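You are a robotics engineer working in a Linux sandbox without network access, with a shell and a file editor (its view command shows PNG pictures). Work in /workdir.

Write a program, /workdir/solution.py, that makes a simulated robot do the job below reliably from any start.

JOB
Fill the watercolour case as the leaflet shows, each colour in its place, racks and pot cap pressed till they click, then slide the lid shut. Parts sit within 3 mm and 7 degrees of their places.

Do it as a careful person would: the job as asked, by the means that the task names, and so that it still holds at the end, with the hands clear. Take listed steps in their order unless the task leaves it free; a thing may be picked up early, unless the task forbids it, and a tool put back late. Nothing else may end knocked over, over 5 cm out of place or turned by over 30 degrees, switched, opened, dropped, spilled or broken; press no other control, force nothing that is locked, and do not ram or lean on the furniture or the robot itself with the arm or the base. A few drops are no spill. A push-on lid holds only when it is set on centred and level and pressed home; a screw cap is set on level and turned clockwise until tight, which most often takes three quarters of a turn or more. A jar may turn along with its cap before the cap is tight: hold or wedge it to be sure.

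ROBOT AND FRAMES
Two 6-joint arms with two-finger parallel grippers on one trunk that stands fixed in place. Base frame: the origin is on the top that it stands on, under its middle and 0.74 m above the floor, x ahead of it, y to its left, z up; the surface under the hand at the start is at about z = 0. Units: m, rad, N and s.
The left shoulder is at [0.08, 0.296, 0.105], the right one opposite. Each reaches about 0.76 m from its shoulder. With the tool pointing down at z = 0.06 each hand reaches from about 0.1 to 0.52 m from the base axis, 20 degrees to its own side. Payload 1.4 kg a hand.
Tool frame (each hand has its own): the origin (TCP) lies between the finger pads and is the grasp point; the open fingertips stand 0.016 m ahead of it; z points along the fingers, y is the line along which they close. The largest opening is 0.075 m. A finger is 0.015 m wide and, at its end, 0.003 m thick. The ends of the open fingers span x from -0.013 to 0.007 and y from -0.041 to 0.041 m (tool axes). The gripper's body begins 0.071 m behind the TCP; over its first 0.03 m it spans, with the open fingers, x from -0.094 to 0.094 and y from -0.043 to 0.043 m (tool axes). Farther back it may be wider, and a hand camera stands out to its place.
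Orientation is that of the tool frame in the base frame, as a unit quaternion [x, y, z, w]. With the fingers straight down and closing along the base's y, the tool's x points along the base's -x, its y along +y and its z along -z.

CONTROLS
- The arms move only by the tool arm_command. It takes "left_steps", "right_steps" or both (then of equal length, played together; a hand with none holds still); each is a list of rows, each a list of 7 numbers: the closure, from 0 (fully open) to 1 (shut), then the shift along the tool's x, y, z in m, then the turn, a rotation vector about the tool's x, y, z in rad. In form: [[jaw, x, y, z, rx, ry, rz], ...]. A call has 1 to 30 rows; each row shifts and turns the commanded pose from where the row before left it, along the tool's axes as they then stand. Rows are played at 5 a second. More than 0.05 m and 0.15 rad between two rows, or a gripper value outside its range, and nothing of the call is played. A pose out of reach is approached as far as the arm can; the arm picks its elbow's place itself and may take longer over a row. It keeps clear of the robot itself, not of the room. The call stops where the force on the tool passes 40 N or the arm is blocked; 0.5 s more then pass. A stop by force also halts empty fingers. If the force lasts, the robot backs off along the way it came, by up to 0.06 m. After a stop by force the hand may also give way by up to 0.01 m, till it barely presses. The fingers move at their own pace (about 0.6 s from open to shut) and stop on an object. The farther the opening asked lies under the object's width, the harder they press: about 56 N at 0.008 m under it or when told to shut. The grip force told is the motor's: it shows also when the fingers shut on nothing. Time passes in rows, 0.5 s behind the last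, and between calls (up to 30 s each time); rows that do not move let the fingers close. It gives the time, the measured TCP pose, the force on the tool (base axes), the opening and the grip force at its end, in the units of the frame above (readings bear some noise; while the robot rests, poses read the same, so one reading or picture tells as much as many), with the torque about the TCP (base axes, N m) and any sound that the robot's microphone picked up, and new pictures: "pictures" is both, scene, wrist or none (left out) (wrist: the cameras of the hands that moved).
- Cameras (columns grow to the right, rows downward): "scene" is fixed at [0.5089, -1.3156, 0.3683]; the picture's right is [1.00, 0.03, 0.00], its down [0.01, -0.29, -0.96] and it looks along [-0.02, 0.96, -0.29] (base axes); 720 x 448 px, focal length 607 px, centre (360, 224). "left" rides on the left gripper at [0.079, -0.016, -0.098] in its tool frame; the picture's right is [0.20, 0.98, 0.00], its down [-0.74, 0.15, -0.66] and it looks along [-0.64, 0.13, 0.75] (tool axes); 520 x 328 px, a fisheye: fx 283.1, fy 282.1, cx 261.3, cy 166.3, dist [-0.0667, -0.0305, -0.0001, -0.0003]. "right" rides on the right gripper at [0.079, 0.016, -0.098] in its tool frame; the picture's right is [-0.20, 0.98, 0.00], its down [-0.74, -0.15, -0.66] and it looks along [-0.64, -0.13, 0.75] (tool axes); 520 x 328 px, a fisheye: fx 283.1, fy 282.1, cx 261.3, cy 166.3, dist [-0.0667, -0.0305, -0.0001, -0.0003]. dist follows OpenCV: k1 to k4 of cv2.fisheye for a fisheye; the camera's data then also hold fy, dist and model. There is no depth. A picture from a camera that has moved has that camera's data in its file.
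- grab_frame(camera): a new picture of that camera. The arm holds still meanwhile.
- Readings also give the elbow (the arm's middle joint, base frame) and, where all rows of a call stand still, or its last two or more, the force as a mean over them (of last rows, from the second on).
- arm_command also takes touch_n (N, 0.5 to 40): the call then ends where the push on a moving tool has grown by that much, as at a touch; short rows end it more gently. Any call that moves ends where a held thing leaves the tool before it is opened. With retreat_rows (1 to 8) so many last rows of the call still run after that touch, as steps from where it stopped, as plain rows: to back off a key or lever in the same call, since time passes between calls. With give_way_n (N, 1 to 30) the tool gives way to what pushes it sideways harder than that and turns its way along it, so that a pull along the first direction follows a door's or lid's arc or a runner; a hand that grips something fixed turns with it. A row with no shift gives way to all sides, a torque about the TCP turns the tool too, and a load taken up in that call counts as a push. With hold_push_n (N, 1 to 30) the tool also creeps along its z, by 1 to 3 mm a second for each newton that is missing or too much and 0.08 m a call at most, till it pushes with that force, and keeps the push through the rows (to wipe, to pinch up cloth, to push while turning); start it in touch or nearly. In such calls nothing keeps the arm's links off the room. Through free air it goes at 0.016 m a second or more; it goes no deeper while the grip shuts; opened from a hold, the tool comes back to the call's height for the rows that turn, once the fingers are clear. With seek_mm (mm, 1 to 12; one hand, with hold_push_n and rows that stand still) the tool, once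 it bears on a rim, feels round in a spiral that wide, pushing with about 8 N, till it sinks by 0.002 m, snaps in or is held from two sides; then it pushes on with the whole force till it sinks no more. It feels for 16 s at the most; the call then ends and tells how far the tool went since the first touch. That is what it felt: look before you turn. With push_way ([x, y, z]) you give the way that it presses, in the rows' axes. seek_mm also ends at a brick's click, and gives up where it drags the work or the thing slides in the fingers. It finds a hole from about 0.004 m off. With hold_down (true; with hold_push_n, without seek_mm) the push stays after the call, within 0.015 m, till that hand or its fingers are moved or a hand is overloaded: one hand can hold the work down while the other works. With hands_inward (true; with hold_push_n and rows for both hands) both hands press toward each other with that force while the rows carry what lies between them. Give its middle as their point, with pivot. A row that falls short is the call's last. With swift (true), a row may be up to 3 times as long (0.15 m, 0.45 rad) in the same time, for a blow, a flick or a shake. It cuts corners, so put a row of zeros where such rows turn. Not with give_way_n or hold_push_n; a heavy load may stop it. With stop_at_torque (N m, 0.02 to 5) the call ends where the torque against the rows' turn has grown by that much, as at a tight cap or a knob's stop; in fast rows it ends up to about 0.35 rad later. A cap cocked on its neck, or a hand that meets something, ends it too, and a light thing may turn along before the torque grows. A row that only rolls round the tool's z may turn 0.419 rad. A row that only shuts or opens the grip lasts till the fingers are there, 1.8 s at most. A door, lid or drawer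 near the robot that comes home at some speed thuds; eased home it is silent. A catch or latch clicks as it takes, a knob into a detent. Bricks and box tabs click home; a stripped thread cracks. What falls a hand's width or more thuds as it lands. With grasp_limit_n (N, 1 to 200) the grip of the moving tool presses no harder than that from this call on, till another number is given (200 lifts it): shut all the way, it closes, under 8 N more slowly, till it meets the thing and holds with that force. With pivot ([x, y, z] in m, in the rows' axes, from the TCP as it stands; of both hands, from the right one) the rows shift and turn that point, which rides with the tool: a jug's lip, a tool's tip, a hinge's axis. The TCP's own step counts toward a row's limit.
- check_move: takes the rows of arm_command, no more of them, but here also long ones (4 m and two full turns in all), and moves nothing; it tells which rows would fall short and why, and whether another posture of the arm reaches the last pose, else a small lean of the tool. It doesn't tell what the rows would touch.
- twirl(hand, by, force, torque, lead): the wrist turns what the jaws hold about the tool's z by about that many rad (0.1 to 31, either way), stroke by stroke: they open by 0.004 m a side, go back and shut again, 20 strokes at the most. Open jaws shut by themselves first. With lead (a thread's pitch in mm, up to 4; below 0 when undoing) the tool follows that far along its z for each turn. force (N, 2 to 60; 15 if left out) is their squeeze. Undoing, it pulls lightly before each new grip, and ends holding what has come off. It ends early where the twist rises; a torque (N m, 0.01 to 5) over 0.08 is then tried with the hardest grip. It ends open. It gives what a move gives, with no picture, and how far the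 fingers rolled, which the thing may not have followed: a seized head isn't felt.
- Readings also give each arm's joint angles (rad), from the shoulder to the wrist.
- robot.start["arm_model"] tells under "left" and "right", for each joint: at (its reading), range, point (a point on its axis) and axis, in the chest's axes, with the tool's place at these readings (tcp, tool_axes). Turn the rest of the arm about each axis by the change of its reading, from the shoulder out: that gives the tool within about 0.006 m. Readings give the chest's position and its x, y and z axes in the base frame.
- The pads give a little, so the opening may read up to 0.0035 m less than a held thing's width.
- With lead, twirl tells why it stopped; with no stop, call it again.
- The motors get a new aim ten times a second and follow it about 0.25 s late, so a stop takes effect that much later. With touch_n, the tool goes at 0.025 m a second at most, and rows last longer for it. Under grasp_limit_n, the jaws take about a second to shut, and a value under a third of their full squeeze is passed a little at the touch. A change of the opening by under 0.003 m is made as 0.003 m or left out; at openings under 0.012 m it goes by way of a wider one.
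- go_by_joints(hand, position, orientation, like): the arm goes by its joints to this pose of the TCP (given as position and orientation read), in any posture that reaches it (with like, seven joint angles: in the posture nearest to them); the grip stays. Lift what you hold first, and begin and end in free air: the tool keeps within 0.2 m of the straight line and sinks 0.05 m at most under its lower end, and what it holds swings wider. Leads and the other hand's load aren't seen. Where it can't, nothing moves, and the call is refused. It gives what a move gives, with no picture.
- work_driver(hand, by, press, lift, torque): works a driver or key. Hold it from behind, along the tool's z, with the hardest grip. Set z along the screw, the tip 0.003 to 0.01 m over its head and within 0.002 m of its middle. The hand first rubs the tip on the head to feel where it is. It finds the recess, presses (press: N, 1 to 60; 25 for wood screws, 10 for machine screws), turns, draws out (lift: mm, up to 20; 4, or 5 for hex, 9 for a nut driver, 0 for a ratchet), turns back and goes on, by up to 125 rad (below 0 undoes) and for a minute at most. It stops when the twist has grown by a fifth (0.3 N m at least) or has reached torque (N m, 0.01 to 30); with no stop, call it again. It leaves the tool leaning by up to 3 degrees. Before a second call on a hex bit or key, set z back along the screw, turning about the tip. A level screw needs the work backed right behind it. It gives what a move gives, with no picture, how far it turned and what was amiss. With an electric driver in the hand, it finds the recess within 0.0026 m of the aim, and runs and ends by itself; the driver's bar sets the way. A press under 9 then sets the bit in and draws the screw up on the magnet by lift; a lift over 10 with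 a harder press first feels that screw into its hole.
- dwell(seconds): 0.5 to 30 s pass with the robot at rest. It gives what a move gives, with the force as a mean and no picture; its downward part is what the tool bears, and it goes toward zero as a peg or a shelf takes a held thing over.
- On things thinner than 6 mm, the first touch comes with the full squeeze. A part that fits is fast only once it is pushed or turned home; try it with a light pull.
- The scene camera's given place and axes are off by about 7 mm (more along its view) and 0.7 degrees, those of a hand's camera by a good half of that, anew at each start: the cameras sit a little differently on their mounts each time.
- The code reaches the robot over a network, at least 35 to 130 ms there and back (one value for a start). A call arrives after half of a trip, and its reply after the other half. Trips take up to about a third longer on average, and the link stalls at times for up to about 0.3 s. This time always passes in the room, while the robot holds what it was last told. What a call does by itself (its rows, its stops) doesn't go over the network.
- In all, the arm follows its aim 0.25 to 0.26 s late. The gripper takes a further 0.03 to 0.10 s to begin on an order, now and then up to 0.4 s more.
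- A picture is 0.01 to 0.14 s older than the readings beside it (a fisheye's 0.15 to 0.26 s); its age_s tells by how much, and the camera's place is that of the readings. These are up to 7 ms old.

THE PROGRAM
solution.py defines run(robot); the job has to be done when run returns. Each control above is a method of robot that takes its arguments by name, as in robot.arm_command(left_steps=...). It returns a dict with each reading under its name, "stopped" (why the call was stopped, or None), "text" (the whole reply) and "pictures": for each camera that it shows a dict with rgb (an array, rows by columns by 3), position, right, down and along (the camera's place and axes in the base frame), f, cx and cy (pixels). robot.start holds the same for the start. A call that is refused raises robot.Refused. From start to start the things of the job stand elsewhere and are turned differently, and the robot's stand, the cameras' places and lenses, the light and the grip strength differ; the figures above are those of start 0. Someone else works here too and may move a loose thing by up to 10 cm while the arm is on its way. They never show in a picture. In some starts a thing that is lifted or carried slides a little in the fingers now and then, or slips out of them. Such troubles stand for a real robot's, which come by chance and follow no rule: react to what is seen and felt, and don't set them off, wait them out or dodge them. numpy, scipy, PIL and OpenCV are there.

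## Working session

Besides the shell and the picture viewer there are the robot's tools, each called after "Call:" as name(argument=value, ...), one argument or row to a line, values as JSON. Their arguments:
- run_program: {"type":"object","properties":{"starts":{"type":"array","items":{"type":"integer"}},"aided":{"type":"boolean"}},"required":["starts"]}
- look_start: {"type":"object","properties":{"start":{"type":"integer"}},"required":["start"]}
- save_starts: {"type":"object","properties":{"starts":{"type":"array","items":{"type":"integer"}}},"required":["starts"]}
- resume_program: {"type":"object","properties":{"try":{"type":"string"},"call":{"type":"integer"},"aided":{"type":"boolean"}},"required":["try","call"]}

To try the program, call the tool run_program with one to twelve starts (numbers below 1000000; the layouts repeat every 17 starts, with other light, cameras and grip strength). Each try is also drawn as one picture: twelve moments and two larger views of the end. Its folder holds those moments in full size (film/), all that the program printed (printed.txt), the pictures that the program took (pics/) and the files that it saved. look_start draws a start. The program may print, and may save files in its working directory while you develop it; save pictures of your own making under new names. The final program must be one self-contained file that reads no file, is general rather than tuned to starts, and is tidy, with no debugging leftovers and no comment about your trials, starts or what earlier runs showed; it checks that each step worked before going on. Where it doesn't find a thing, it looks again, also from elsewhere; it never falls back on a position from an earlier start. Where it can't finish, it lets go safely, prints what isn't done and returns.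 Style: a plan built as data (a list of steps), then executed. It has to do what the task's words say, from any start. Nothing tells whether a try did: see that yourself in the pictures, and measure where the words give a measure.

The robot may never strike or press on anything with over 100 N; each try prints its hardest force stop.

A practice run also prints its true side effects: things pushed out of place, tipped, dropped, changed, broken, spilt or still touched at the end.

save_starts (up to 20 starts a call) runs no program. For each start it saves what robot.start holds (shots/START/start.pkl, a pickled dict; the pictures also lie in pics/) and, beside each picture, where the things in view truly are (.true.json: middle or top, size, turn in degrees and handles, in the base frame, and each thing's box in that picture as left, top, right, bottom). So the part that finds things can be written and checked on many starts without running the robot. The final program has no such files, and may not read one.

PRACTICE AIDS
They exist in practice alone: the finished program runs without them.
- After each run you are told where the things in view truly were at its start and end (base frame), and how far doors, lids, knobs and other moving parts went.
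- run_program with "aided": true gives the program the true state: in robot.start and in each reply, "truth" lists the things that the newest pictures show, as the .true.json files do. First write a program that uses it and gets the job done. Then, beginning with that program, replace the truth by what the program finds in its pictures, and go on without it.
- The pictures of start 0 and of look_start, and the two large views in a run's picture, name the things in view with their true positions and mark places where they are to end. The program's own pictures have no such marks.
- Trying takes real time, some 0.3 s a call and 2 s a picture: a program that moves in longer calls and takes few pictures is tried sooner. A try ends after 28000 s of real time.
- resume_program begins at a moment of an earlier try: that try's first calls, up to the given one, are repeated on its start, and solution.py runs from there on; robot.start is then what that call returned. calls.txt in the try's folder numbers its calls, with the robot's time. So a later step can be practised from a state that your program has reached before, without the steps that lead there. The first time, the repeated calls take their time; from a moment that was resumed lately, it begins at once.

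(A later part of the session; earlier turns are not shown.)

```bash
cd /workdir && cat src/a_geometry.py src/c_scene.py src/d_arm.py
```

```text
"""Fill the watercolour case as its leaflet shows and slide the lid shut.

The hand cameras do the measuring: wire models of the case and its parts are fitted to the edges
in their pictures, which also calibrates the soft arms. The job is the list PLAN at the end.
Poses are 4 x 4 matrices in the base frame; a part's origin is the middle of its underside.
"""
from copy import copy
from dataclasses import dataclass
from functools import cache

import cv2
import numpy as np
from scipy.linalg import block_diag
from scipy.spatial.transform import Rotation

MM = 0.001
DEG = np.pi / 180
UP = np.array([0.0, 0.0, 1.0])


class Trouble(Exception):
    """A step did not work out."""


# ---------------------------------------------------------------- poses (most take stacks of them)

def pose(at=(0, 0, 0), turn=None):
    at = np.asarray(at, float)
    T = np.tile(np.eye(4), at.shape[:-1] + (1, 1))
    T[..., :3, 3] = at
    if turn is not None:
        T[..., :3, :3] = turn
    return T


def shift(x=0.0, y=0.0, z=0.0):
    return pose(np.stack(np.broadcast_arrays(x, y, z), -1))


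def spin(axis, angle):
    T = np.tile(np.eye(4), np.shape(angle) + (1, 1))
    a, b = (axis + 1) % 3, (axis + 2) % 3
    T[..., a, a] = T[..., b, b] = np.cos(angle)
    T[..., b, a] = np.sin(angle)
    T[..., a, b] = -np.sin(angle)
    return T


def rot_x(angle):
    return spin(0, angle)


def rot_y(angle):
    return spin(1, angle)


def rot_z(angle):
    return spin(2, angle)


def rot(vector):
    return pose(turn=cv2.Rodrigues(np.array(vector, float))[0])


def flat(x, y, yaw, z=0.0):
    return shift(x, y, z) @ rot_z(yaw)


def inv(T):
    turn = np.swapaxes(T[..., :3, :3], -1, -2)
    return pose(-(turn @ T[..., :3, 3:])[..., 0], turn)


def apply(T, points):
    moved = np.asarray(points) @ np.swapaxes(T[..., :3, :3], -1, -2)
    return moved + (T[..., :3, 3] if np.ndim(points) == 1 else T[..., None, :3, 3])


def rotvec(T):
    return Rotation.from_matrix(T[..., :3, :3]).as_rotvec()


def nudge(T, step):
    """T shifted by step[:3] and turned about its own origin by step[3:], in base axes."""
    return pose(T[:3, 3] + step[:3], rot(step[3:])[:3, :3] @ T[:3, :3])


def between(A, B):
    """The nudge that takes A to B."""
    return np.concatenate([B[..., :3, 3] - A[..., :3, 3], rotvec(B @ inv(A))], -1)


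def yaw_of(T):
    return np.arctan2(T[..., 1, 0], T[..., 0, 0])


def tilt_of(T):
    return np.arccos(np.clip(T[..., 2, 2], -1, 1))


def level(T, z=0.0):
    return flat(*T[:2, 3], yaw_of(T), z)


def levelled(T):
    """T turned the short way so that one of its axes stands upright."""
    axis = np.abs(T[2, :3]).argmax()
    way = np.cross(T[:3, axis] * np.sign(T[2, axis]), UP)
    return nudge(T, np.r_[0, 0, 0, unit(way) * np.arcsin(norm(way))])


def wrap(angle, period=2 * np.pi):
    return (angle + period / 2) % period - period / 2


def norm(v):
    return np.sqrt((np.asarray(v) ** 2).sum(-1))


def unit(v):
    return v / (norm(v)[..., None] + 1e-12)


def ramp(value, low, high):
    return np.clip((value - low) / (high - low), 0, 1)


def combinations(*choices):
    """Every combination of the choices, as one flat array for each."""
    return [grid.ravel() for grid in np.meshgrid(*choices, indexing="ij")]


def box_distance(points, low, high):
    """Signed distance of points from an axis-aligned box."""
    d = np.maximum(np.asarray(low) - points, points - np.asarray(high))
    return norm(np.maximum(d, 0)) + np.minimum(d.max(-1), 0)


def ball_gap(balls, others):
    """The least gap between two sets of balls (x, y, z, radius)."""
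    apart = norm(balls[..., :, None, :3] - others[..., None, :, :3])
    return (apart - balls[..., :, None, 3] - others[..., None, :, 3]).min((-1, -2))


def placed(T, balls):
    centres = apply(T, balls[:, :3])
    return np.concatenate([centres, np.broadcast_to(balls[:, 3:], centres.shape[:-1] + (1,))], -1)


DOWN = rot_y(np.pi)


# ---------------------------------------------------------------- arm kinematics
# Joints: base yaw, shoulder, elbow, wrist pitch, wrist yaw, roll; the same signs for both arms.

SHOULDER, UPPER_ARM, FOREARM, WRIST = 0.02, 0.264, (0.245, 0.06), 0.074
TOOL = np.array([0.044, 0.0, 0.1662])
JOINT_LOW = np.array([-2.58, -1.53, 0.25, -1.535, -1.53, -2.055])
JOINT_HIGH = np.array([2.58, 2.05, 3.05, 1.535, 1.53, 2.055])
JOINT_AXES = (2, 1, 1, 1, 0, 2)


def links(root, q):
    """The frames that the six joints turn, and the tool's."""
    q = np.moveaxis(q, -1, 0)
    base = pose(root) @ rot_z(q[0])
    shoulder = base @ shift(SHOULDER) @ rot_y(q[1])
    elbow = shoulder @ shift(z=UPPER_ARM) @ rot_y(q[2] - np.pi / 2)
    pitch = elbow @ shift(FOREARM[0], 0, FOREARM[1]) @ rot_y(q[3] - np.pi / 2)
    centre = pitch @ shift(z=-WRIST) @ rot_x(q[4])
    roll = centre @ rot_z(q[5])
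    return base, shoulder, elbow, pitch, centre, roll, roll @ DOWN @ pose(TOOL)


def forward(root, q):
    return links(root, q)[-1]


def inverse(root, T):
    """Joint angles for a tool pose; not a number where it is too far away."""
    centre = apply(T, -TOOL) - root
    yaw = np.arctan2(centre[..., 1], centre[..., 0])
    M = rot_z(-yaw) @ T @ DOWN
    pitch = np.arctan2(M[..., 0, 2], M[..., 2, 2])
    r = norm(centre[..., :2]) - SHOULDER + WRIST * np.sin(pitch)
    z = centre[..., 2] + WRIST * np.cos(pitch)
    fore = np.hypot(*FOREARM)
    cosine = (r * r + z * z - UPPER_ARM ** 2 - fore ** 2) / (2 * UPPER_ARM * fore)
    bend = np.where(np.abs(cosine) <= 1, np.arccos(np.clip(cosine, -1, 1)), np.nan)
    shoulder = np.arctan2(r, z) - np.arctan2(fore * np.sin(bend), UPPER_ARM + fore * cosine)
    elbow = bend + np.arctan2(FOREARM[1], FOREARM[0])
    return np.stack([yaw, shoulder, elbow, pitch - shoulder - elbow + np.pi,
                     -np.arcsin(np.clip(M[..., 1, 2], -1, 1)), np.arctan2(M[..., 1, 0], M[..., 1, 1])], -1)


def twists(frames, axes, point):
    """As columns, the nudges of a point that turns about an axis of each frame give."""
    return np.array([[*np.cross(F[:3, axis], point - F[:3, 3]), *F[:3, axis]] for F, axis in zip(frames, axes)]).T


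def jacobian(root, q, point):
    return twists(links(root, q), JOINT_AXES, point)


# The robot as balls (x, y, z, radius). The hand's are in the tool frame, a finger's y from its pad.
FINGER_BALLS = MM * np.array([
    [4.5, 1.3, 14, 2], [-3, 1.3, 14, 2], [4.5, 2, 6, 2.5], [-8, 2, 6, 2.5], [4, 2.5, -2, 3],
    [-11, 2.5, -2, 3], [3, 3.5, -11, 4], [-14, 3.5, -11, 4], [2, 5.5, -21, 6], [-18, 5.5, -21, 6],
    [0, 8, -32, 8], [-22, 8, -32, 8], [-3, 11, -45, 11], [-27, 11, -45, 11],
    [-3, 12, -60, 12], [-45, 11, -50, 11], [-65, 12, -61, 12], [-83, 12, -66, 11]])
BODY_BALLS = MM * np.array(
    [[x, y, -80, 12] for x in (0, -28, -56, -83) for y in (-33, 0, 33)]
    + [[-44, 0, z, 36] for z in (-112, -140, -170)] + [[x, 0, -108, 10] for x in (5, 30, 55)])
CAMERA_BALL = MM * np.array([87, 0, -107, 21])
HAND_OUTLINE = MM * np.array([[0, 0, -20, 55], [-45, 0, -80, 65], [-44, 0, -150, 42], [20, 0, -95, 50], [85, 0, -107, 40]])
UPPER_BALLS = np.array([[0, 0, z, 0.04 if z else 0.048] for z in np.linspace(0, UPPER_ARM, 7)])
FORE_BALLS = np.array([[x, 0, FOREARM[1], 0.038] for x in np.linspace(0.03, FOREARM[0], 6)])
MOTOR_BALLS = np.array([[0.035, 0, -WRIST, 0.038], [0.072, 0, -WRIST, 0.04]])
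PILLAR_BALLS = np.array([[0, 0, -0.09, 0.038], [0, 0, -0.06, 0.038]])
MAST_BALLS = np.array([[0, 0, 0.01, 0.056], [0, 0, 0.04, 0.057], [0, 0, 0.08, 0.041]]
                      + [[0.004 - 0.31 * s, 0, 0.07 + 0.95 * s, 0.027] for s in np.arange(0.03, 0.75, 0.035)])
FOOT = MM * np.array([39, 103, 59])     # the box round an arm's foot that the controller keeps the hand out of


def hand_balls(side, gap):
    camera = CAMERA_BALL + (0, -0.018 * side, 0, 0)
    return np.vstack([(FINGER_BALLS + (0, gap / 2, 0, 0)) * (1, s, 1, 1) for s in (1, -1)]
                     + [BODY_BALLS, camera])


def arm_balls(root, q):
    """Balls round the pillar and upper arm, balls round the forearm and wrist, and the tool pose."""
    base, shoulder, elbow, pitch, _, _, tool = links(root, q)
    upper = np.concatenate([placed(base, PILLAR_BALLS), placed(shoulder, UPPER_BALLS)], -2)
    return upper, np.concatenate([placed(elbow, FORE_BALLS), placed(pitch, MOTOR_BALLS)], -2), tool



# ---------------------------------------------------------------- large things by their colour
# The bench frame lies about mid-way along the leaflet's foot, with x pointing to the wall behind it.

BOARD_PLACES = [shift(-0.185, 0.3), shift(-0.185, -0.3)]


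def grey_gain(rgb, usable):
    """Gains that make the commonest greyish colour of a picture, the table's, neutral."""
    pixels = cv2.blur(rgb.astype(np.float32), (3, 3))[usable] + 4
    pixels = pixels[(pixels.min(1) > 45) & (pixels.max(1) < 235)]
    chroma = np.log(pixels[:, ::2] / pixels[:, 1:2])
    middle = np.array([-0.05, -0.03])
    for width in (0.2, 0.12, 0.06, 0.06):
        middle = np.average(chroma, 0, np.exp(-0.5 * (norm(chroma - middle) / width) ** 2) + 1e-9)
    return np.exp([-middle[0], 0, -middle[1]])


def worth(view, points):
    """From 0 to 1, how good a look a view has at points."""
    rays = view.eye - points
    return view.sees(view.project(points)) * ramp(norm(rays), 0.6, 0.25) * ramp(unit(rays)[..., 2], 0.4, 0.95) ** 2


def best_place(score_of, T, xs, ys, degrees):
    """Of the shifts and turns of T, the pose that scores best, and its score."""
    poses = T @ flat(*combinations(xs, ys, np.multiply(degrees, DEG)))
    scores = np.concatenate([score_of(poses[first:first + 4000]) for first in range(0, len(poses), 4000)])
    return poses[scores.argmax()], scores.max()


def around(reach, step):
    return np.linspace(-reach, reach, 2 * int(np.ceil(reach / step - 1e-6)) + 1)


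def sweep(view, wire_of, T, reach, turn, size):
    """Of the level shifts up to reach and the turns up to turn degrees of a thing this size, the one on most edges."""
    wire = wire_of(apply(inv(T), view.eye), T[2, :3])
    wire = wire[::1 + len(wire) // 200]
    ahead, behind_it = (view.project(apply(T, wire[:, :3] + way * wire[:, 3:6])) for way in (1e-4, -1e-4))
    across = 2 * unit(ahead - behind_it)[:, ::-1] * (1, -1)
    sign, base = (wire[:, 6] == BRIGHT) * 1.0 - (wire[:, 6] == DARK), pose(T[:3, 3])

    def contrast(poses):
        pixels = view.project(apply(poses @ inv(base) @ T, wire[:, :3]))
        rise = sample(view.tone, pixels + across) - sample(view.tone, pixels - across)
        rise = np.where(sign, sign * rise.mean(-1), norm(rise) / np.sqrt(3)).clip(0)
        return np.where(view.sees(pixels), rise / (rise + 0.6), 0.2).sum(-1)

    best, _ = best_place(contrast, base, around(reach, 0.0012), around(reach, 0.0012), around(turn, 0.0015 / size / DEG))
    return best @ inv(base) @ T


def quad_marks(corners):
    """Points inside and just outside a flat four-cornered thing, with weights that tell them apart."""
    a, b, _, d = corners
    marks = np.linspace(0.08, 0.92, 6)
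    spots = [(u, v, 1 / 36) for u in marks for v in marks]
    spots += [(*p, -1 / 24) for m in marks for e in (-0.1, 1.1) for p in ((m, e), (e, m))]
    return MM * np.array([a + u * (b - a) + v * (d - a) for u, v, _ in spots]), np.array(spots)[:, 2]


def find_bench(view):
    """The bench's pose from the scene camera, by the white leaflet and the two blue boards before it."""
    grey = view.tone.mean(2)
    paper = cv2.morphologyEx(grey, cv2.MORPH_CLOSE, np.ones((15, 15), np.uint8))
    paper = ramp(paper, *np.percentile(grey, (70, 98))) * ramp(cv2.blur(paper - grey, (21, 21)), -0.6, 0.6)
    blue = ramp(-warmth(view.tone), 0.12, 0.3)
    paper, blue = (cv2.GaussianBlur(np.float32(image) - 0.3, (0, 0), 2.5) for image in (paper, blue))
    patterns = [(paper, np.eye(4), *quad_marks(leaflet_corners()))]
    patterns += [(blue, place, *quad_marks(rectangle(*BOARD_SIZE, BOARD_HEIGHT))) for place in BOARD_PLACES]

    def match(poses):
        total = 0
        for image, place, points, weights in patterns:
            pixels = view.project(apply(poses @ place, points))
            total = total + (sample(image, pixels) * view.sees(pixels)) @ weights
        return total

    T, _ = best_place(match, shift(0.5), around(0.39, 0.03), around(0.69, 0.03), around(90, 5))
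    T, score = best_place(match, T, around(0.03, 0.005), around(0.03, 0.005), around(4, 1))
    return T if score > 0.7 else None


def find_leaflet(views, T):
    """The leaflet's pose, from its white border in close pictures; None if that doesn't show."""
    corners = leaflet_corners()
    wire = loop(corners, BRIGHT, 14)
    inward = 0.004 * np.cross(unit(np.cross(corners[1] - corners[0], corners[3] - corners[0])), wire[:, 3:6])

    def contrast(poses):
        total = 0
        for view in views:
            inner, outer = (view.project(apply(poses, wire[:, :3] + way)) for way in (inward, -inward))
            white, beside = sample(view.tone, inner), sample(view.tone, outer)
            rise = ramp(white.min(-1) - beside.max(-1), 0.3, 1.5) * ramp(np.abs(warmth(beside)), 0.3, 0.2)
            total = total + (rise * view.sees(inner) * view.sees(outer)).sum(-1)
        return total

    T, _ = best_place(contrast, T, around(0.06, 0.004), 0, around(7, 1))
    T, _ = best_place(contrast, T, 0, around(0.18, 0.003), 0)
    T, score = best_place(contrast, T, around(0.004, 0.002), around(0.004, 0.002), around(1, 0.5))
    return T if score > 40 else None


def blobs(views, mask_of, bench, height, step, trim):
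    """Patches that a mask marks at a height over the bench: each one's pose, half length and half width."""
    x, y = np.meshgrid(np.arange(-0.6, 0.1, step), np.arange(-0.6, 0.6, step))
    points = apply(bench, np.dstack([x, y, 0 * x + height]))
    weights = [worth(view, points) ** 2 for view in views]
    marked = sum(weight * mask_of(sample(view.tone, view.project(points))) for view, weight in zip(views, weights))
    marked = np.uint8(marked > 0.4 * sum(weights) + 1e-4)
    for how, size in ((cv2.MORPH_CLOSE, 3), (cv2.MORPH_OPEN, trim)):
        marked = cv2.morphologyEx(marked, how, np.ones((size, size)))
    for blob in cv2.findContours(marked, cv2.RETR_EXTERNAL, cv2.CHAIN_APPROX_SIMPLE)[0]:
        (u, v), sides, degrees = cv2.minAreaRect(blob)
        T = bench @ flat(x[0, 0] + u * step, y[0, 0] + v * step, (degrees + 90 * (sides[0] < sides[1])) * DEG)
        yield T, max(sides) * step / 2, min(sides) * step / 2


def find_case(views, bench):
    """About where the wooden case stands, maybe end for end; None if it doesn't show."""
    for T, length, width in blobs(views, lambda tone: ramp(warmth(tone), 0.15, 0.35), bench, MM * CASE_HEIGHT / 2, 0.006, 5):
        if abs(length - MM * CASE_LENGTH) < 0.03 > abs(width - MM * CASE_WIDTH):
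            return T
    return None


# ---------------------------------------------------------------- one arm

FULL_GAP = 0.075
PAD = np.array([0.00075, 0, 0.0125])    # the point of the pads that takes a part, in the tool frame
PLAY = 0.001 * np.array([3.5, 1, 0.5, 2.5, 3.5, 2])      # a link trails its motor by this much
STIFFNESS = np.array([80, 80, 80, 10, 10, 10])           # of the motors, in N m per rad
OFFSETS, SAG, MOUNT = slice(0, 6), slice(6, 9), slice(9, 15)
ERROR_DOUBT = np.array([0.03] + [0.05] * 5 + [0.03] * 3 + [0.004] * 3 + [0.012] * 3)


def levers(q):
    """How far out the hand hangs from the shoulder, the elbow and the wrist, in the joints' places."""
    slope = q[..., 1] + q[..., 2] - np.pi / 2
    wrist = -0.13 * np.sin(slope + q[..., 3] - np.pi / 2)
    elbow = wrist + FOREARM[0] * np.cos(slope) + FOREARM[1] * np.sin(slope)
    return np.stack([elbow + UPPER_ARM * np.sin(q[..., 1]), elbow, wrist], -1)


def friction(q):
    """How far a moving motor trails its aim."""
    shoulder, _, wrist = np.abs(levers(q))
    return 0.001 * np.array([7, np.clip(66 * shoulder - 2, 8, 30), 16, 11 + 35 * wrist, 11.3, 14])


def droop(q):
    """How far the arm's weight takes a motor past its aim."""
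    return np.r_[0, levers(q) * (0.014, 0.005, 0.02), 0, 0]


class Arm:
    """An arm with what is known of its errors. Joint angles are the links' true ones unless named motor or aim."""

    def __init__(self, robot, name):
        self.robot, self.name, self.side = robot, name, 1 if name == "left" else -1
        points = robot.start["arm_model"][name]["point"]
        self.root = np.round(robot.start["chest position"], 2) * (1, 1, 0) + (*points[0][:2], robot.start["chest position"][2])
        self.errors = np.zeros(len(ERROR_DOUBT))
        self.motor, self.way = None, np.zeros(6)
        self.read(robot.start)
        self.nominal_mount = inv(forward(self.root, self.motor)) @ View(robot.start["pictures"][name]).T
        self.aim, self.synced = self.motor.copy(), False
        self.opening, self.stopped = self.gap, None
        self.held = self.hold = None    # the part in the fingers, and its pose in the tool frame
        self.gain = np.ones(3)          # the camera's white balance
        self.probe = View(robot.start["pictures"][name])    # to try out what a picture would show
        self.probe.T = self.mount
        self.probe.blocked |= self.probe.cover([np.vstack(finger_hulls(gap)[:4]) for gap in (0, FULL_GAP)] + finger_hulls(0)[4:], 4)
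        self.probe.blocked[:12] = self.probe.blocked[-12:] = True

    def read(self, reply):
        j, s = reply[self.name + "_joint angles"], self.side
        motor = np.array([-s * j[0], j[1], j[3], j[4], s * (j[5] - np.pi / 2), s * j[6]])
        position = forward(self.root, motor)[:3, 3]
        J = jacobian(self.root, motor, position)[:3]
        motor += J.T @ np.linalg.solve(J @ J.T + 0.02 * np.eye(3), reply[self.name + "_position"] - position)
        if self.motor is not None:
            self.way = np.clip(self.way + (motor - self.motor) / np.maximum(PLAY, 0.002), -1, 1)
        self.motor, self.reply = motor, reply
        self.gap = reply[self.name + "_finger_gap"]
        self.force = np.array(reply[self.name + "_contact_force"])

    def bend(self, q):
        """True minus motor angles, without the play."""
        bend = np.zeros(np.shape(q)) + self.errors[OFFSETS]
        bend[..., 1:4] += self.errors[SAG] * levers(q)
        return bend

    def joints(self, motor, way):
        return motor + self.bend(motor) - PLAY * way

    @property
    def q(self):
        return self.joints(self.motor, self.way)

    @property
    def tool(self):
        return forward(self.root, self.q)

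    @property
    def mount(self):
        return nudge(self.nominal_mount, self.errors[MOUNT])

    def slack(self, q):
        """How far the motors stay from their limits at these angles; -1 where there are none."""
        motor = q - self.bend(q)
        return np.nan_to_num(np.minimum(motor - JOINT_LOW, JOINT_HIGH - motor).min(-1), nan=-1)

    def self_gap(self, q, gap):
        """How clear of the robot itself the hand is for the controller, which goes by the motors' angles."""
        upper, _, tool = arm_balls(self.root, q - self.bend(q))
        hand = placed(tool, hand_balls(self.side, gap))
        foot = (box_distance(hand[..., :3] - self.root * (1, 1, 0), -FOOT, FOOT) - hand[..., 3]).min(-1)
        return np.min([foot, ball_gap(hand, upper[..., 2:, :]), ball_gap(hand, MAST_BALLS[:10])], 0)

    def balls(self):
        upper, fore, tool = arm_balls(self.root, self.q)
        return np.vstack([upper, fore, placed(tool, hand_balls(self.side, self.gap))])

    def outline(self, q):
        """Fewer and larger balls round the arm at some angles."""
        upper, fore, tool = arm_balls(self.root, q)
        return np.vstack([upper, fore, placed(tool, HAND_OUTLINE)])

    def sync(self):
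        """Aim the motors at where they stand, so that their aim is known again."""
        motor = np.clip(self.motor, JOINT_LOW + 0.01, JOINT_HIGH - 0.01)
        T = forward(self.root, motor)
        self.read(self.robot.go_by_joints(hand=self.name, position=T[:3, 3].tolist(),
                                          orientation=Rotation.from_matrix(T[:3, :3]).as_quat().tolist()))
        self.aim, self.synced = motor, True

    def play(self, aims, pace=0.04, still=0, **options):
        """Lead the motors' aim through a list of angles, by at most pace metres a row."""
        path = [self.aim]
        for aim in np.clip(np.reshape(aims, (-1, 6)), JOINT_LOW, JOINT_HIGH):
            poses = forward(self.root, np.linspace(path[-1], aim, 9))
            steps = between(poses[:-1], poses[1:])
            count = 8 * max(norm(steps[:, :3]).max() / pace, norm(steps[:, 3:]).max() / min(0.135, 5 * pace))
            path += list(np.linspace(path[-1], aim, int(count) + 2)[1:])
        poses = forward(self.root, np.array(path + path[-1:] * still))
        steps = inv(poses[:-1]) @ poses[1:]
        rows = np.c_[np.full(len(steps), np.clip(1 - self.opening / FULL_GAP, 0, 1)), steps[:, :3, 3], rotvec(steps)]
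        for first in range(0, len(rows), 30):
            reply = self.robot.arm_command(**{self.name + "_steps": rows[first:first + 30].tolist()}, **options)
            self.read(reply)
            self.aim, self.stopped = path[min(first + 30, len(path) - 1)], reply["stopped"]
            if self.stopped or "out of reach" in reply["text"] or np.abs(self.aim - self.motor).max() > 0.35:
                self.aim, self.synced = self.motor.copy(), False
                raise Trouble(f"the {self.name} arm was stopped: {self.stopped or 'it fell short'}")

    def follow(self, path, pace=0.04, still=1, **options):
        """Lead the links through a list of angles, aiming ahead of them by the friction and the play."""
        aims, last, play = [], self.q, self.way
        lead = np.clip((self.aim + droop(last) - self.motor) / friction(last), -0.7, 0.7)
        for q in path:
            moves = np.abs(q - last) > 0.002
            lead, play = (np.where(moves, np.sign(q - last), old) for old in (lead, play))
            last = np.where(moves, q, last)
            aims.append(q - self.bend(q - self.bend(q)) + PLAY * play + friction(q) * lead - droop(q))
        self.play(aims, pace, still, **options)

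    def glide(self, *targets, pace=0.012, **options):
        """Lead the tool along straight lines through poses."""
        poses = [self.tool]
        for T in targets:
            start, step = poses[-1], between(poses[-1], T)
            shares = np.linspace(0, 1, 2 + int(max(norm(step[:3]), 0.15 * norm(step[3:])) / max(0.9 * pace, 0.005)))
            poses += [nudge(start, share * step) for share in shares[1:]]
        path = inverse(self.root, np.array(poses[1:]))
        if np.isnan(path).any():
            raise Trouble(f"the {self.name} arm can't reach")
        self.follow(path, pace, **options)

    def push(self, force, point=PAD, **options):
        """Aim the motors so that a point of the tool bears on what it touches with a force."""
        strain = jacobian(self.root, self.q, apply(self.tool, point))[:3].T @ force / STIFFNESS
        self.play([self.motor - droop(self.q) + strain + np.clip(strain, -friction(self.q), friction(self.q))], **options)

    def grip(self, opening, **options):
        self.opening = opening
        self.play([], still=2, **options)

    def look(self, bodies):
        """A picture, in which the balls bodies stand in the way."""
        view = View(self.robot.grab_frame(camera=self.name)["pictures"][self.name])
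        view.arm, view.motor, view.way, view.gap, view.bodies = self, self.motor, self.way, self.gap, bodies
        self.locate(view)
        self.mask(view)
        return view

    def locate(self, view):
        view.tool = forward(self.root, self.joints(view.motor, view.way))
        view.T = view.tool @ self.mount

    def mask(self, view):
        view.balance(self.gain)
        fingers = view.cover([apply(view.tool, hull) for hull in finger_hulls(view.gap)], 3)
        view.blocked = view.off_lens | fingers | view.cover_balls(view.bodies)
```

```bash
cd /workdir && cat src/f_parts.py src/g_room.py src/j_grasps.py
```

```text
# ---------------------------------------------------------------- the parts and how to find them

# Tones on a scale on which the table has TABLE_TONE.
TABLE_TONE, WHITE = 12, {None: (15.5, 15.3, 15.5)}
PAINTS = {"yellow": (17.3, 16, 8.1), "orange": (17.1, 12.1, 7.2), "red": (14.7, 8.2, 8.4), "pink": (17.1, 13, 15),
          "purple": (11.5, 8.9, 13.2), "blue": (8, 9.8, 15.4), "teal": (7.8, 13.8, 14.5), "green": (8.6, 13.1, 8.3),
          "brown": (11.4, 9.4, 8.1), "black": (8.6, 8.5, 8.5)}
TOP_TONES = {"rack": (13.9, 13.8, 14.1), "well": (13.2, 13.1, 13.2), "pot": (11.9, 12, 12.3),
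             "cap": (7.5, 9.6, 13.8), "brush": (13, 8.3, 8.5)}


def unlike(tone, colour):
    """The squared distance of a tone from a colour, in units of what shade and glare do to it."""
    seen, wanted = np.log(tone), np.log(colour)
    light = seen.mean(-1) - wanted.mean()
    hue = wanted - wanted.mean()
    off = seen - wanted - light[..., None]
    paler = off @ unit(hue)
    return (light / 0.13) ** 2 + (paler / (0.03 + 0.22 * norm(hue))) ** 2 + (norm(off) ** 2 - paler ** 2) / 0.035 ** 2


def upright(x, y, z):
    return (-x, -y, 0), (x, y, z)


class Kind:
    """A sort of part: its wire, its boxes in mm, the turns that leave it the same and the ways it can lie."""

    def __init__(self, name, count, wire, boxes, symmetry, turns=(), patch=None, propped=0):
        self.name, self.count, self.wire, self.boxes, self.symmetry = name, count, wire, boxes, symmetry
        self.patch = patch          # where its paint shows, in mm: half length, half width, height
        self.propped = propped      # how high over the board it is laid out
        self.round = len(symmetry) > 2 and symmetry[1, 2, 2] == 1
        low, high = MM * np.array(boxes[0])
        self.middle, self.half = (low + high) / 2, (high - low) / 2
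        self.corners = MM * np.vstack([box_corners(*box) for box in boxes])
        self.surface = np.c_[(*combinations(*(np.linspace(a, b, np.clip(int((b - a) / 0.001), 2, 45)) for a, b in zip(low, high))),)]
        self.surface = self.surface[box_distance(self.surface, low, high) > -1e-6]
        if self.round:
            self.surface = self.surface[norm(self.surface[:, :2]) <= high[0]]
        self.rim = np.vstack([ring(high[0] / MM, z, ANY) if self.round else loop(rectangle(*high[:2] / MM, z), ANY, 5)
                              for z in (low[2] / MM, high[2] / MM)])[:, :3]
        self.rests = [shift(z=-apply(turn @ pose(-self.middle), self.corners)[:, 2].min()) @ turn @ pose(-self.middle)
                      for turn in (np.eye(4), *turns)]
        radius = self.half.min()
        centres = combinations(*(np.linspace(a + radius, b - radius, 1 + int(np.ceil((b - a - 2 * radius) / 0.03 - 1e-6)))
                                 for a, b in zip(low, high)))
        self.balls = np.c_[(*centres, np.full(len(centres[0]), radius))]

    def upper_wire(self, eye, up=UP):
        """The wire without the low edges of a tall part, which a seat may hide."""
        wire = self.wire(eye, up)
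        return wire[wire[:, 2] > self.middle[2] + 0.002] if self.half[2] > 0.006 and up[2] > 0.7 else wire


HALF_TURN, ALL_ROUND = np.array([0, np.pi]), np.arange(24) * 15 * DEG
ON_SIDE, ON_END, OVER = rot_y(np.pi / 2), rot_x(np.pi / 2), rot_y(np.pi)
PAN_KIND = Kind("pan", 10, pan_wire, [upright(10, 15, 14)], rot_z(HALF_TURN), (ON_SIDE, ON_END, OVER), (6, 10, 13))
RACK_KIND = Kind("rack", 2, rack_wire, [upright(*RACK)], rot_z(HALF_TURN))
WELL_KIND = Kind("well", 2, well_wire, [upright(16, 16, 17)], rot_z(ALL_ROUND), (ON_SIDE,))
POT_KIND = Kind("pot", 1, pot_wire, [upright(19, 19, 24)], rot_z(ALL_ROUND), (ON_SIDE,))
CAP_KIND = Kind("cap", 1, cap_wire, [upright(CAP[0], *CAP)], rot_z(ALL_ROUND), (), (11, 11, 10))
BRUSH_KIND = Kind("brush", 1, brush_wire, [((-80, -4.5, -4.5), (80, 4.5, 4.5))], rot_x(ALL_ROUND), (), (35, 1, 3), 7.5)
LID_KIND = Kind("lid", 1, lid_wire, [upright(*LID), upright(*HANDLE)], rot_z(HALF_TURN), propped=7)
KINDS = (LID_KIND, RACK_KIND, BRUSH_KIND, CAP_KIND, WELL_KIND, POT_KIND, PAN_KIND)


@dataclass(eq=False)
class Part:
    kind: Kind
    T: np.ndarray
    score: float = 0.0
    tone: np.ndarray = None
    colour: str = None          # of a pan's paint, once that has been seen
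    seat: np.ndarray = None     # its pose in the case, once it is there

    @property
    def middle(self):
        return apply(self.T, self.kind.middle)

    def overlaps(self, other):
        return any(box_distance(apply(inv(a.T), b.middle) - a.kind.middle, -a.kind.half, a.kind.half) < 0.9 * b.kind.half[:2].min()
                   for a, b in ((self, other), (other, self)))


def paint_at(view, kind, T):
    """The tone of a part's paint if it lies at T, or None where that doesn't show."""
    if kind.patch is None:
        return None
    if kind is not BRUSH_KIND and apply(inv(T), view.eye)[2] < MM * kind.patch[2] + 0.2 * norm(view.eye - T[:3, 3]):
        return None
    x, y = combinations(np.linspace(-1, 1, 5), np.linspace(-1, 1, 5))
    pixels = view.project(apply(T, MM * np.c_[x, y, 1 + 0 * x] * kind.patch))
    shown = view.sees(pixels)
    return np.median(sample(view.tone, pixels[shown]), 0) if shown.sum() > 5 else None


class Mosaic:
    """Several views merged into a plan of the edges that lie at a height over the ground."""
    STEP, WAYS = 0.0015, 12

    def __init__(self, views, ground, low, high, height):
        x, y = np.meshgrid(*(np.arange(a, b, self.STEP) for a, b in zip(low, high)))
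        self.points = np.dstack([x, y, ground(np.dstack([x, y, 0 * x]), 0.01) + height])
        edges, self.seen = np.zeros(x.shape + (2,), np.float32), np.zeros(x.shape, np.float32)
        for view in views:
            rows, columns = np.nonzero(worth(view, self.points[::8, ::8]) > 0.01)
            if len(rows) == 0:
                continue
            window = tuple(slice(max(0, 8 * i.min() - 8), 8 * i.max() + 8) for i in (rows, columns))
            weight = cv2.erode(np.float32(worth(view, self.points[window])), np.ones((3, 3)))
            plan = sample(view.tone, view.project(self.points[window]))
            gx, gy = (cv2.Sobel(plan, cv2.CV_32F, *order, scale=1 / 8) for order in ((1, 0), (0, 1)))
            tensor = np.dstack([(gx * gx - gy * gy).mean(2), 2 * (gx * gy).mean(2), (gx * gx + gy * gy).mean(2)])
            tensor = cv2.GaussianBlur(tensor, (0, 0), 0.9)
            edges[window] += tensor[..., :2] * (weight / (tensor[..., 2] + 0.16 ** 2))[..., None]
            self.seen[window] += weight
        edges /= self.seen[..., None] + 0.01
        angles = 2 * np.pi * np.arange(self.WAYS) / self.WAYS
        self.maps = [np.pad(edges @ np.float32([-np.cos(a), -np.sin(a)]), 100) for a in angles]

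    def peaks(self, wire, period):
        """The level poses that best fit a wire seen from above, the best first."""
        wire = wire[np.linspace(0, len(wire) - 1, min(len(wire), 56)).astype(int)]
        height, width = self.seen.shape
        best, turn = np.full((height, width), -1, np.float32), np.zeros((height, width))
        for yaw in np.arange(0, period + 1e-6, np.clip(0.003 / norm(wire[:, :2]).max(), 0.035, 0.17)):
            spots = np.round(apply(rot_z(yaw), wire[:, :3]) / self.STEP).astype(int) + 100
            ways = np.round((np.arctan2(wire[:, 4], wire[:, 3]) + yaw) * self.WAYS / np.pi).astype(int) % self.WAYS
            total = np.zeros((height, width), np.float32)
            for (u, v, _), way in zip(spots, ways):
                total += self.maps[way][v:v + height, u:u + width]
            turn[total > best] = yaw
            np.maximum(best, total, out=best)
        best /= len(wire)
        rows, columns = np.nonzero((best == cv2.dilate(best, np.ones((9, 9)))) & (best > 0.17))
        found = sorted(zip(best[rows, columns], rows, columns), reverse=True)[:80]
        return [pose(self.points[r, c]) @ rot_z(turn[r, c]) for _, r, c in found]


# ---------------------------------------------------------------- the room and ways through it

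WALL = 0.17
SLATS = [((13, y - 4, 0), (113, y + 4, 14)) for y in (75, -75)]
BRUSH_RESTS = [((a, y - 3, 0), (b, y + 3, top)) for y in (55, -48) for a, b, top in ((-57, -53, 20), (-53, -43, 13.5), (-43, -39, 20))]
FORKS = [((x - 3, -7.5, 0), (x + 3, 7.5, 34)) for x in (-110, 26.5)]
PARKED = np.array([0, -0.75, 2.15, 1.2, 0, 0])
HEADROOM = 0.02


def posture(reach, height, tilt):
    """The angles that hold the tool so far out and up, tilted outward by so many degrees."""
    return inverse(0.105 * UP, shift(reach, 0, height) @ rot_y(-tilt * DEG) @ DOWN)


def lifted(arm, q, height):
    """Angles near q that hold the tool about that much higher."""
    J = jacobian(arm.root, q, forward(arm.root, q)[:3, 3]) * np.array([1, 1, 1, 0.15, 0.15, 0.15])[:, None]
    return q + J.T @ np.linalg.solve(J @ J.T + 0.0005 * np.eye(6), np.r_[height * UP, 0, 0, 0])


class Room:
    """What is known to stand where, and how clear of it an arm stays."""

    def __init__(self, arms, bench):
        self.arms, self.bench = arms, bench
        self.leaflet, self.leaflet_doubt = bench, (0.035, 0.15)
        self.boards, self.case, self.parts = [], None, []

    def other(self, arm):
        return self.arms[1 - self.arms.index(arm)]

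    def look(self, arm):
        return arm.look(np.vstack([MAST_BALLS, arm_balls(arm.root, arm.q)[0], self.other(arm).balls()]))

    def ground(self, points, soft=0.001, grow=0.0):
        """The height of the table or board under points."""
        half = MM * np.array(BOARD_SIZE) + grow
        beside = [box_distance(apply(inv(board.T), points)[..., :2], -half, half) for board in self.boards]
        return MM * BOARD_HEIGHT * ramp(np.min(beside, 0), soft, -soft)

    def furniture(self):
        """The boards and the case as boxes: a pose, and a low and a high corner in mm."""
        if self.case is None:
            return [(self.bench, (-600, -750, 0), (0, 750, CASE_HEIGHT))]
        return ([(board.T, *upright(*BOARD_SIZE, BOARD_HEIGHT)) for board in self.boards]
                + [(self.boards[1].T, *box) for box in SLATS + BRUSH_RESTS]
                + [(self.case.T, *box) for box in CASE_WALLS + FORKS])

    def settled(self, kind, T, grow=0.0):
        """The pose in which a part comes to rest if let down from the level pose T, with its supports grown a little."""
        points = apply(T, kind.surface)
        points = points[points[:, 2] < points[:, 2].min() + 0.0008]
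        support = np.zeros(len(points))
        for place, low, high in self.furniture():
            if high[2] != 20 or kind is not BRUSH_KIND:
                over = box_distance(apply(inv(place), points)[:, :2], MM * np.array(low[:2]), MM * np.array(high[:2])) < grow
                support[over] = np.maximum(support[over], MM * high[2])
        middle, slope = apply(T, kind.middle), np.zeros(2)
        for step in (0.07, 0.012, 0.002):
            slopes = slope + step * np.c_[(*combinations(around(6, 1), around(6, 1)),)]
            lifts = (support - points[:, 2] - slopes @ (points - middle)[:, :2].T).max(1)
            best = (lifts + 0.0005 * norm(slopes)).argmin()
            slope = slopes[best]
        return pose(middle + lifts[best] * UP) @ rot((slope[1], -slope[0], 0)) @ pose(-middle) @ T

    def boxes(self, skip=()):
        return self.furniture() + [(part.T, *box) for part in self.parts if part not in skip for box in part.kind.boxes]

    def low_gap(self, balls, boxes):
        """The gap between balls and the table with these boxes on it, as far as it is small."""
        gaps = balls[..., 2] - balls[..., 3]
        low = gaps < MM * CASE_HEIGHT + 2 * HEADROOM
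        near, least = balls[low], gaps[low]
        for T, *corners in boxes if len(near) else ():
            corners = MM * np.array(corners)
            centre, size = apply(T, corners.mean(0)), norm(corners[1] - corners[0]) / 2 + 2 * HEADROOM
            close = norm(near[:, :2] - centre[:2]) - near[:, 3] < size
            gap = box_distance(apply(inv(T), near[close, :3]), *corners) - near[close, 3]
            least[close] = np.minimum(least[close], gap)
        gaps[low] = least
        return gaps.min(-1)

    def high_gap(self, balls):
        """The gap between balls and the leaflet, the wall and the camera mast."""
        x, y, z = np.moveaxis(apply(inv(self.leaflet), balls[..., :3]), -1, 0)
        (back, top), (depth, width) = MM * np.array(LEAFLET_TOP), self.leaflet_doubt
        leaflet = np.max([(z * back - x * top) / np.hypot(back, top) - depth, np.abs(y) - MM * LEAFLET_WIDTH - width, z - top - depth], 0)
        wall = WALL - apply(inv(self.bench), balls[..., :3])[..., 0]
        return np.minimum((np.minimum(leaflet, wall) - balls[..., 3]).min(-1), ball_gap(balls, MAST_BALLS))

    def clearance(self, arm, q, gap, load=None, boxes=None, planning=False):
        """How clear of everything an arm is at each of the angles q, with load as balls in the tool frame."""
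        upper, fore, tool = arm_balls(arm.root, q)
        balls = hand_balls(arm.side, gap) if load is None else np.vstack([load, hand_balls(arm.side, gap)])
        hand = placed(tool, balls)
        whole = np.concatenate([hand[..., ::2, :], hand[..., -1:, :], fore, upper[..., 3:, :]], -2)
        other = self.other(arm)
        other = other.outline(np.r_[other.q[0], PARKED[1:]] if planning else other.q)
        return np.min([self.low_gap(np.concatenate([hand, fore[..., -2:, :]], -2), self.boxes([arm.held]) if boxes is None else boxes),
                       self.high_gap(whole), ball_gap(whole, other) - 0.008,
                       2 * arm.self_gap(q, gap), 0.7 * arm.slack(q)], 0)

    def route(self, arm, goal):
        """Angles that lead to goal with headroom, which is less only near the ends; short steps where it is small."""
        start, random = arm.q, np.random.default_rng(0)
        load = None if arm.held is None else placed(arm.hold, arm.held.kind.balls)
        gap = max(arm.gap, arm.opening)
        boxes = self.boxes([arm.held]) + [(self.bench, (-600, -750, 0), (0, 750, CASE_HEIGHT - 15))]    # the case may be anywhere

        def paced(vias):
            path = [start, *vias, goal]
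            legs = [np.linspace(a, b, 3 + int(40 * np.abs(a - b) @ (0.7, 0.6, 0.5, 0.3, 0.3, 0.15))) for a, b in zip(path, path[1:])]
            q = np.vstack(legs)
            if arm.slack(q).min() < min(0.01, arm.slack(start)):
                return None
            gaps = self.clearance(arm, q, gap, load, boxes)
            needed = [gaps[end] - 0.002 + 0.03 * np.abs(q - q[end]).max(1) for end in (0, -1)]
            if np.any(gaps < np.minimum(np.min(needed, 0), HEADROOM)):
                return None
            poses = forward(arm.root, q)
            steps = between(poses[:-1], poses[1:])
            lengths = np.max([norm(steps[:, :3]), 0.3 * norm(steps[:, 3:]), 0.3 * np.abs(np.diff(q, axis=0)).max(1)], 0)
            rows = np.r_[0, np.cumsum(lengths / np.clip(0.8 * gaps[1:], 0.01, 0.037))]
            return np.transpose([np.interp(np.linspace(0, rows[-1], int(rows[-1]) + 2)[1:], rows, angles) for angles in q.T])

        def folded(q, like):
            return np.r_[q[0], like[1:5], q[5]]

        tries = [[]]
        for height in (0.02, 0.045, 0.08, 0.13):
            a, b = lifted(arm, start, height), lifted(arm, goal, height)
            tries += [[a], [b], [a, b]]
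        for like in (posture(0.3, 0.17, 8), posture(0.17, 0.16, 5), PARKED):
            for ends in ((start, goal), (lifted(arm, start, 0.06), lifted(arm, goal, 0.06))):
                a, b = (folded(q, like) for q in ends)
                tries += [[ends[0], *vias, ends[1]] for vias in ([a], [b], [a, b])]
        for count in [1] * 30 + [2] * 90:
            yaws = random.uniform(min(start[0], goal[0]) - 0.6, max(start[0], goal[0]) + 0.6, count)
            tries.append([np.r_[yaw, random.choice([PARKED, posture(random.uniform(0.16, 0.4), 0.17, 8)])[1:5],
                                random.choice([start[5], goal[5], random.uniform(-2, 2)])] for yaw in yaws])
        for vias in tries:
            if (path := paced(vias)) is not None:
                return path
        raise Trouble(f"the {arm.name} arm has no free way")

    def travel(self, arm, goal, **options):
        arm.follow(self.route(arm, goal), **options)

    def park(self, arm):
        """Fold an arm over its base, turned as little as will do."""
        goals = PARKED + np.outer(arm.q[0] + np.array([0, 0.3, -0.3, 0.6, -0.6, 1, -1, 1.5, -1.5]), np.eye(6)[0])
        self.travel(arm, goals[np.argmax(np.minimum(self.clearance(arm, goals, arm.gap), HEADROOM))])


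# ---------------------------------------------------------------- choosing grasps

HOVER, SPARE = 0.055, 0.014


@dataclass(eq=False)
class Grasp:
    T: np.ndarray       # the tool in the part's frame as it takes hold
    shut: np.ndarray    # the same once the fingers have shut and lined the part up
    opening: float
    width: float
    cost: float         # of taking the part so
    fitting: float      # the cost of leading it into its seat so


def across(centre, lever, width, swings, turn=np.eye(4), most=30, skews=(0,), cost=0.0):
    """Grasps that close along the y axis of turn, swung about it from straight down and skewed; in mm and degrees."""
    poses = turn @ rot_y(np.multiply(swings, DEG)) @ DOWN
    poses[:, :3, 3] = MM * (centre - poses[:, :3, 2] * lever)
    grasps = []
    for T, swing in zip(poses @ pose(-PAD), swings):
        for skew in skews if abs(swing) < 55 else (0,):
            askew = pose(MM * np.array(centre)) @ rot_z(skew * DEG) @ pose(-MM * np.array(centre))
            grasps.append(Grasp(askew @ T, T, MM * (width + 0.2 * abs(skew)) + SPARE, MM * width,
                                cost + abs(skew) / 20, (swing / 15) ** 2 if abs(swing) <= most else np.inf))
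    return grasps


def by_the_rim(radius, height, wall):
    """Slanting grasps of a cup's near wall, for one that is too far away to be taken across."""
    grasps = []
    for tilt, end in zip(*combinations(np.array([35, 45, 52, 58]) * DEG, HALF_TURN)):
        opening = height * np.sin(tilt) + 6
        T = shift(0, -MM * radius, 0.004) @ rot_x(tilt) @ shift(0, MM * opening / 2, 0.016)
        shut = shift(0, MM * (wall / 2 - radius), MM * 0.4 * height + 0.016)
        grasps.append(Grasp(T @ rot_z(end) @ DOWN, shut @ rot_z(end) @ DOWN, MM * opening, MM * wall, 2, np.inf))
    return grasps


ROUND_ABOUT, FROM_ABOVE, ASKEW = np.arange(-180, 180, 7.5), np.arange(-52.5, 53, 7.5), (0, -12, 12, -24, 24)
GRASPS = {
    "pan": across((0, 0, 7), (5, 9, 4), 30, ROUND_ABOUT, skews=ASKEW) + across((0, 0, 7), (5, 9, 2), 20, ROUND_ABOUT, rot_z(np.pi / 2), -1),
    "rack": across((0, 0, 5), (0, 0, 2.5), 37, FROM_ABOVE, skews=ASKEW[:3]),
    "well": across((0, 0, 8.5), (0, 0, 5), 32, ROUND_ABOUT) + by_the_rim(16, 17, 2.5),
    "pot": across((0, 0, 12), (0, 0, 6), 38, ROUND_ABOUT) + by_the_rim(19, 24, 1.5),
    "cap": across((0, 0, 4.5), (0, 0, 1), 43, FROM_ABOVE),
    "brush": [grasp for end in HALF_TURN for x in (0, -25, 25, -70)
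              for grasp in across((x, 0, 0), (0, 0, 0), 9, FROM_ABOVE, rot_z(end), 30 if abs(x) < 30 else -1, cost=abs(x) / 50)],
    "lid": across((0, 0, 12), (0, 0, 1), 14, FROM_ABOVE, skews=ASKEW[:3]),
}


def hover(T, height=HOVER):
    """The pose that a tool pose is approached from."""
    return pose(height * unit(UP - T[..., :3, 2])) @ T


def grasp_costs(room, arm, part, T, boxes, taking, snug=0.0):
    """For each grasp of a part at T, how awkward it is (infinite: impossible) and which of its equal poses is best."""
    grasps = GRASPS[part.kind.name]
    openings = np.array([grasp.opening - snug for grasp in grasps])[:, None]
    tools = (T @ part.kind.symmetry) @ np.array([grasp.T if taking else grasp.shut for grasp in grasps])[:, None]
    q = inverse(arm.root, np.array([tools, hover(tools, HOVER / 3), hover(tools)]))
    slack = arm.slack(q).min(0)
    tilt = np.arccos(np.clip(-tools[..., 2, 2], -1, 1))
    costs = np.full(slack.shape, np.inf)
    for opening in np.unique(openings):
        chosen = (slack > 0.02) & (tilt < 65 * DEG) & (openings == opening)
        if chosen.any():
            gaps = room.clearance(arm, q[:, chosen], opening, None, boxes, planning=True)
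            gaps = np.minimum(gaps[0] + 0.002, gaps[1:].min(0))
            costs[chosen] = np.where(gaps > 0.002, ramp(gaps, 0.006, 0.002), np.inf)
    costs += (tilt / (45 * DEG)) ** 2 + 0.6 * ramp(slack, 0.25, 0.02) + np.array([grasp.cost for grasp in grasps])[:, None] * taking
    costs += 0.03 * np.nan_to_num(np.abs(q[0, ..., 5]) + 3 * np.abs(q[0, ..., 4]))
    return costs.min(1), costs.argmin(1)


def free_spots(room, part, arms):
    """A few places on even ground, clear of other things, that the arms reach with ease."""
    points = bench_points(room) * (1, 1, 0)
    points = points[apply(inv(room.bench), points)[:, 0] > -0.5]
    points[:, 2] = room.ground(points)
    size = norm(part.kind.half[:2])
    rim = points[:, None] + ring(size / MM + 12, 0, ANY, count=16)[:, :3]
    balls = np.c_[points + 0.03 * UP, np.full(len(points), 0.001)][:, None]
    gaps = [room.high_gap(balls) - 0.03] + [norm(points[:, :2] - arm.root[:2]) - 0.1 for arm in room.arms]
    gaps += [box_distance(apply(inv(T), points)[:, :2], MM * np.array(low[:2]), MM * np.array(high[:2])) - 0.0005 * high[2]
             for T, low, high in room.boxes([part]) if high[2] != BOARD_HEIGHT]
    cramped = 3 * ramp(np.min(gaps, 0) - size, 0.04, 0.005) + 3 * (np.ptp(room.ground(rim), axis=1) > 0)
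    reaches = [np.abs(norm(points[:, :2] - arm.root[:2]) - 0.33) for arm in arms]
    spots = []
    for reach in reaches * 2 + [np.max(reaches, 0)] * 2:
        costs = cramped + 8 * reach + norm(points - part.middle) + sum(2 * ramp(norm(points - spot), 0.15, 0.05) for spot in spots)
        if cramped[costs.argmin()] < 3:
            spots.append(points[costs.argmin()])
    return spots


@dataclass
class Move:
    arm: Arm
    grasp: Grasp
    start: np.ndarray       # of the part's equal poses at either end, those that the grasp goes with
    end: np.ndarray
    last: bool              # whether it ends in the seat


def first_move(room, arms, part, seat, beneath=()):
    """The first of the easiest moves, with regrasps where needed, that take a part to a seat (None: upright anywhere)."""
    kind, grasps = part.kind, GRASPS[part.kind.name]

    def options(T, taking, skip=(), snug=0.0):
        boxes = room.boxes([part, *skip])
        return [T, *map(np.array, zip(*(grasp_costs(room, arm, part, T, boxes, taking, snug) for arm in arms)))]

    def price(a, b):
        return 1.5 + (a[1] + b[1]).min()

    here, goals = options(part.T, True), []
    if seat is not None:
        goals = [options(seat, False, beneath, 0.004)]
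        goals[0][1] = 2 * goals[0][1] + [grasp.fitting for grasp in grasps]
    ways = [(price(here, goal), goal) for goal in goals]
    if np.isfinite(here[1]).any() and min([cost for cost, _ in ways], default=np.inf) > 3.5:
        yaws = [0] if kind.round else np.arange(0, (2 if kind is BRUSH_KIND else 1) * np.pi, np.pi / 4)
        places = [pose(spot) @ rot_z(yaw) for spot in free_spots(room, part, arms) for yaw in yaws]
        stands = [options(place @ kind.rests[0], False) for place in places]
        onward = [min((price(options(stand[0], True), goal) for goal in goals), default=0) for stand in stands]
        ways += [(price(here, stand) + cost, stand) for stand, cost in zip(stands, onward)]
        if not any(np.isfinite(cost) for cost, _ in ways):
            sides = [options(place @ rot_z(end) @ rest, False) for place in places for end in HALF_TURN for rest in kind.rests[1:2]]
            ways += [(price(here, side) + min(price(side, stand) + cost for stand, cost in zip(stands, onward)), side)
                     for side in stands + sides]
    cost, there = min(ways, key=lambda way: way[0], default=(np.inf, None))
    if not np.isfinite(cost):
        return None
    best = np.unravel_index((here[1] + there[1]).argmin(), here[1].shape)
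    start, end = (T @ kind.symmetry[which[best]] for T, _, which in (here, there))
    move = Move(arms[best[0]], grasps[best[1]], start, end, any(there is goal for goal in goals))
    move.cost = cost
    return move
```

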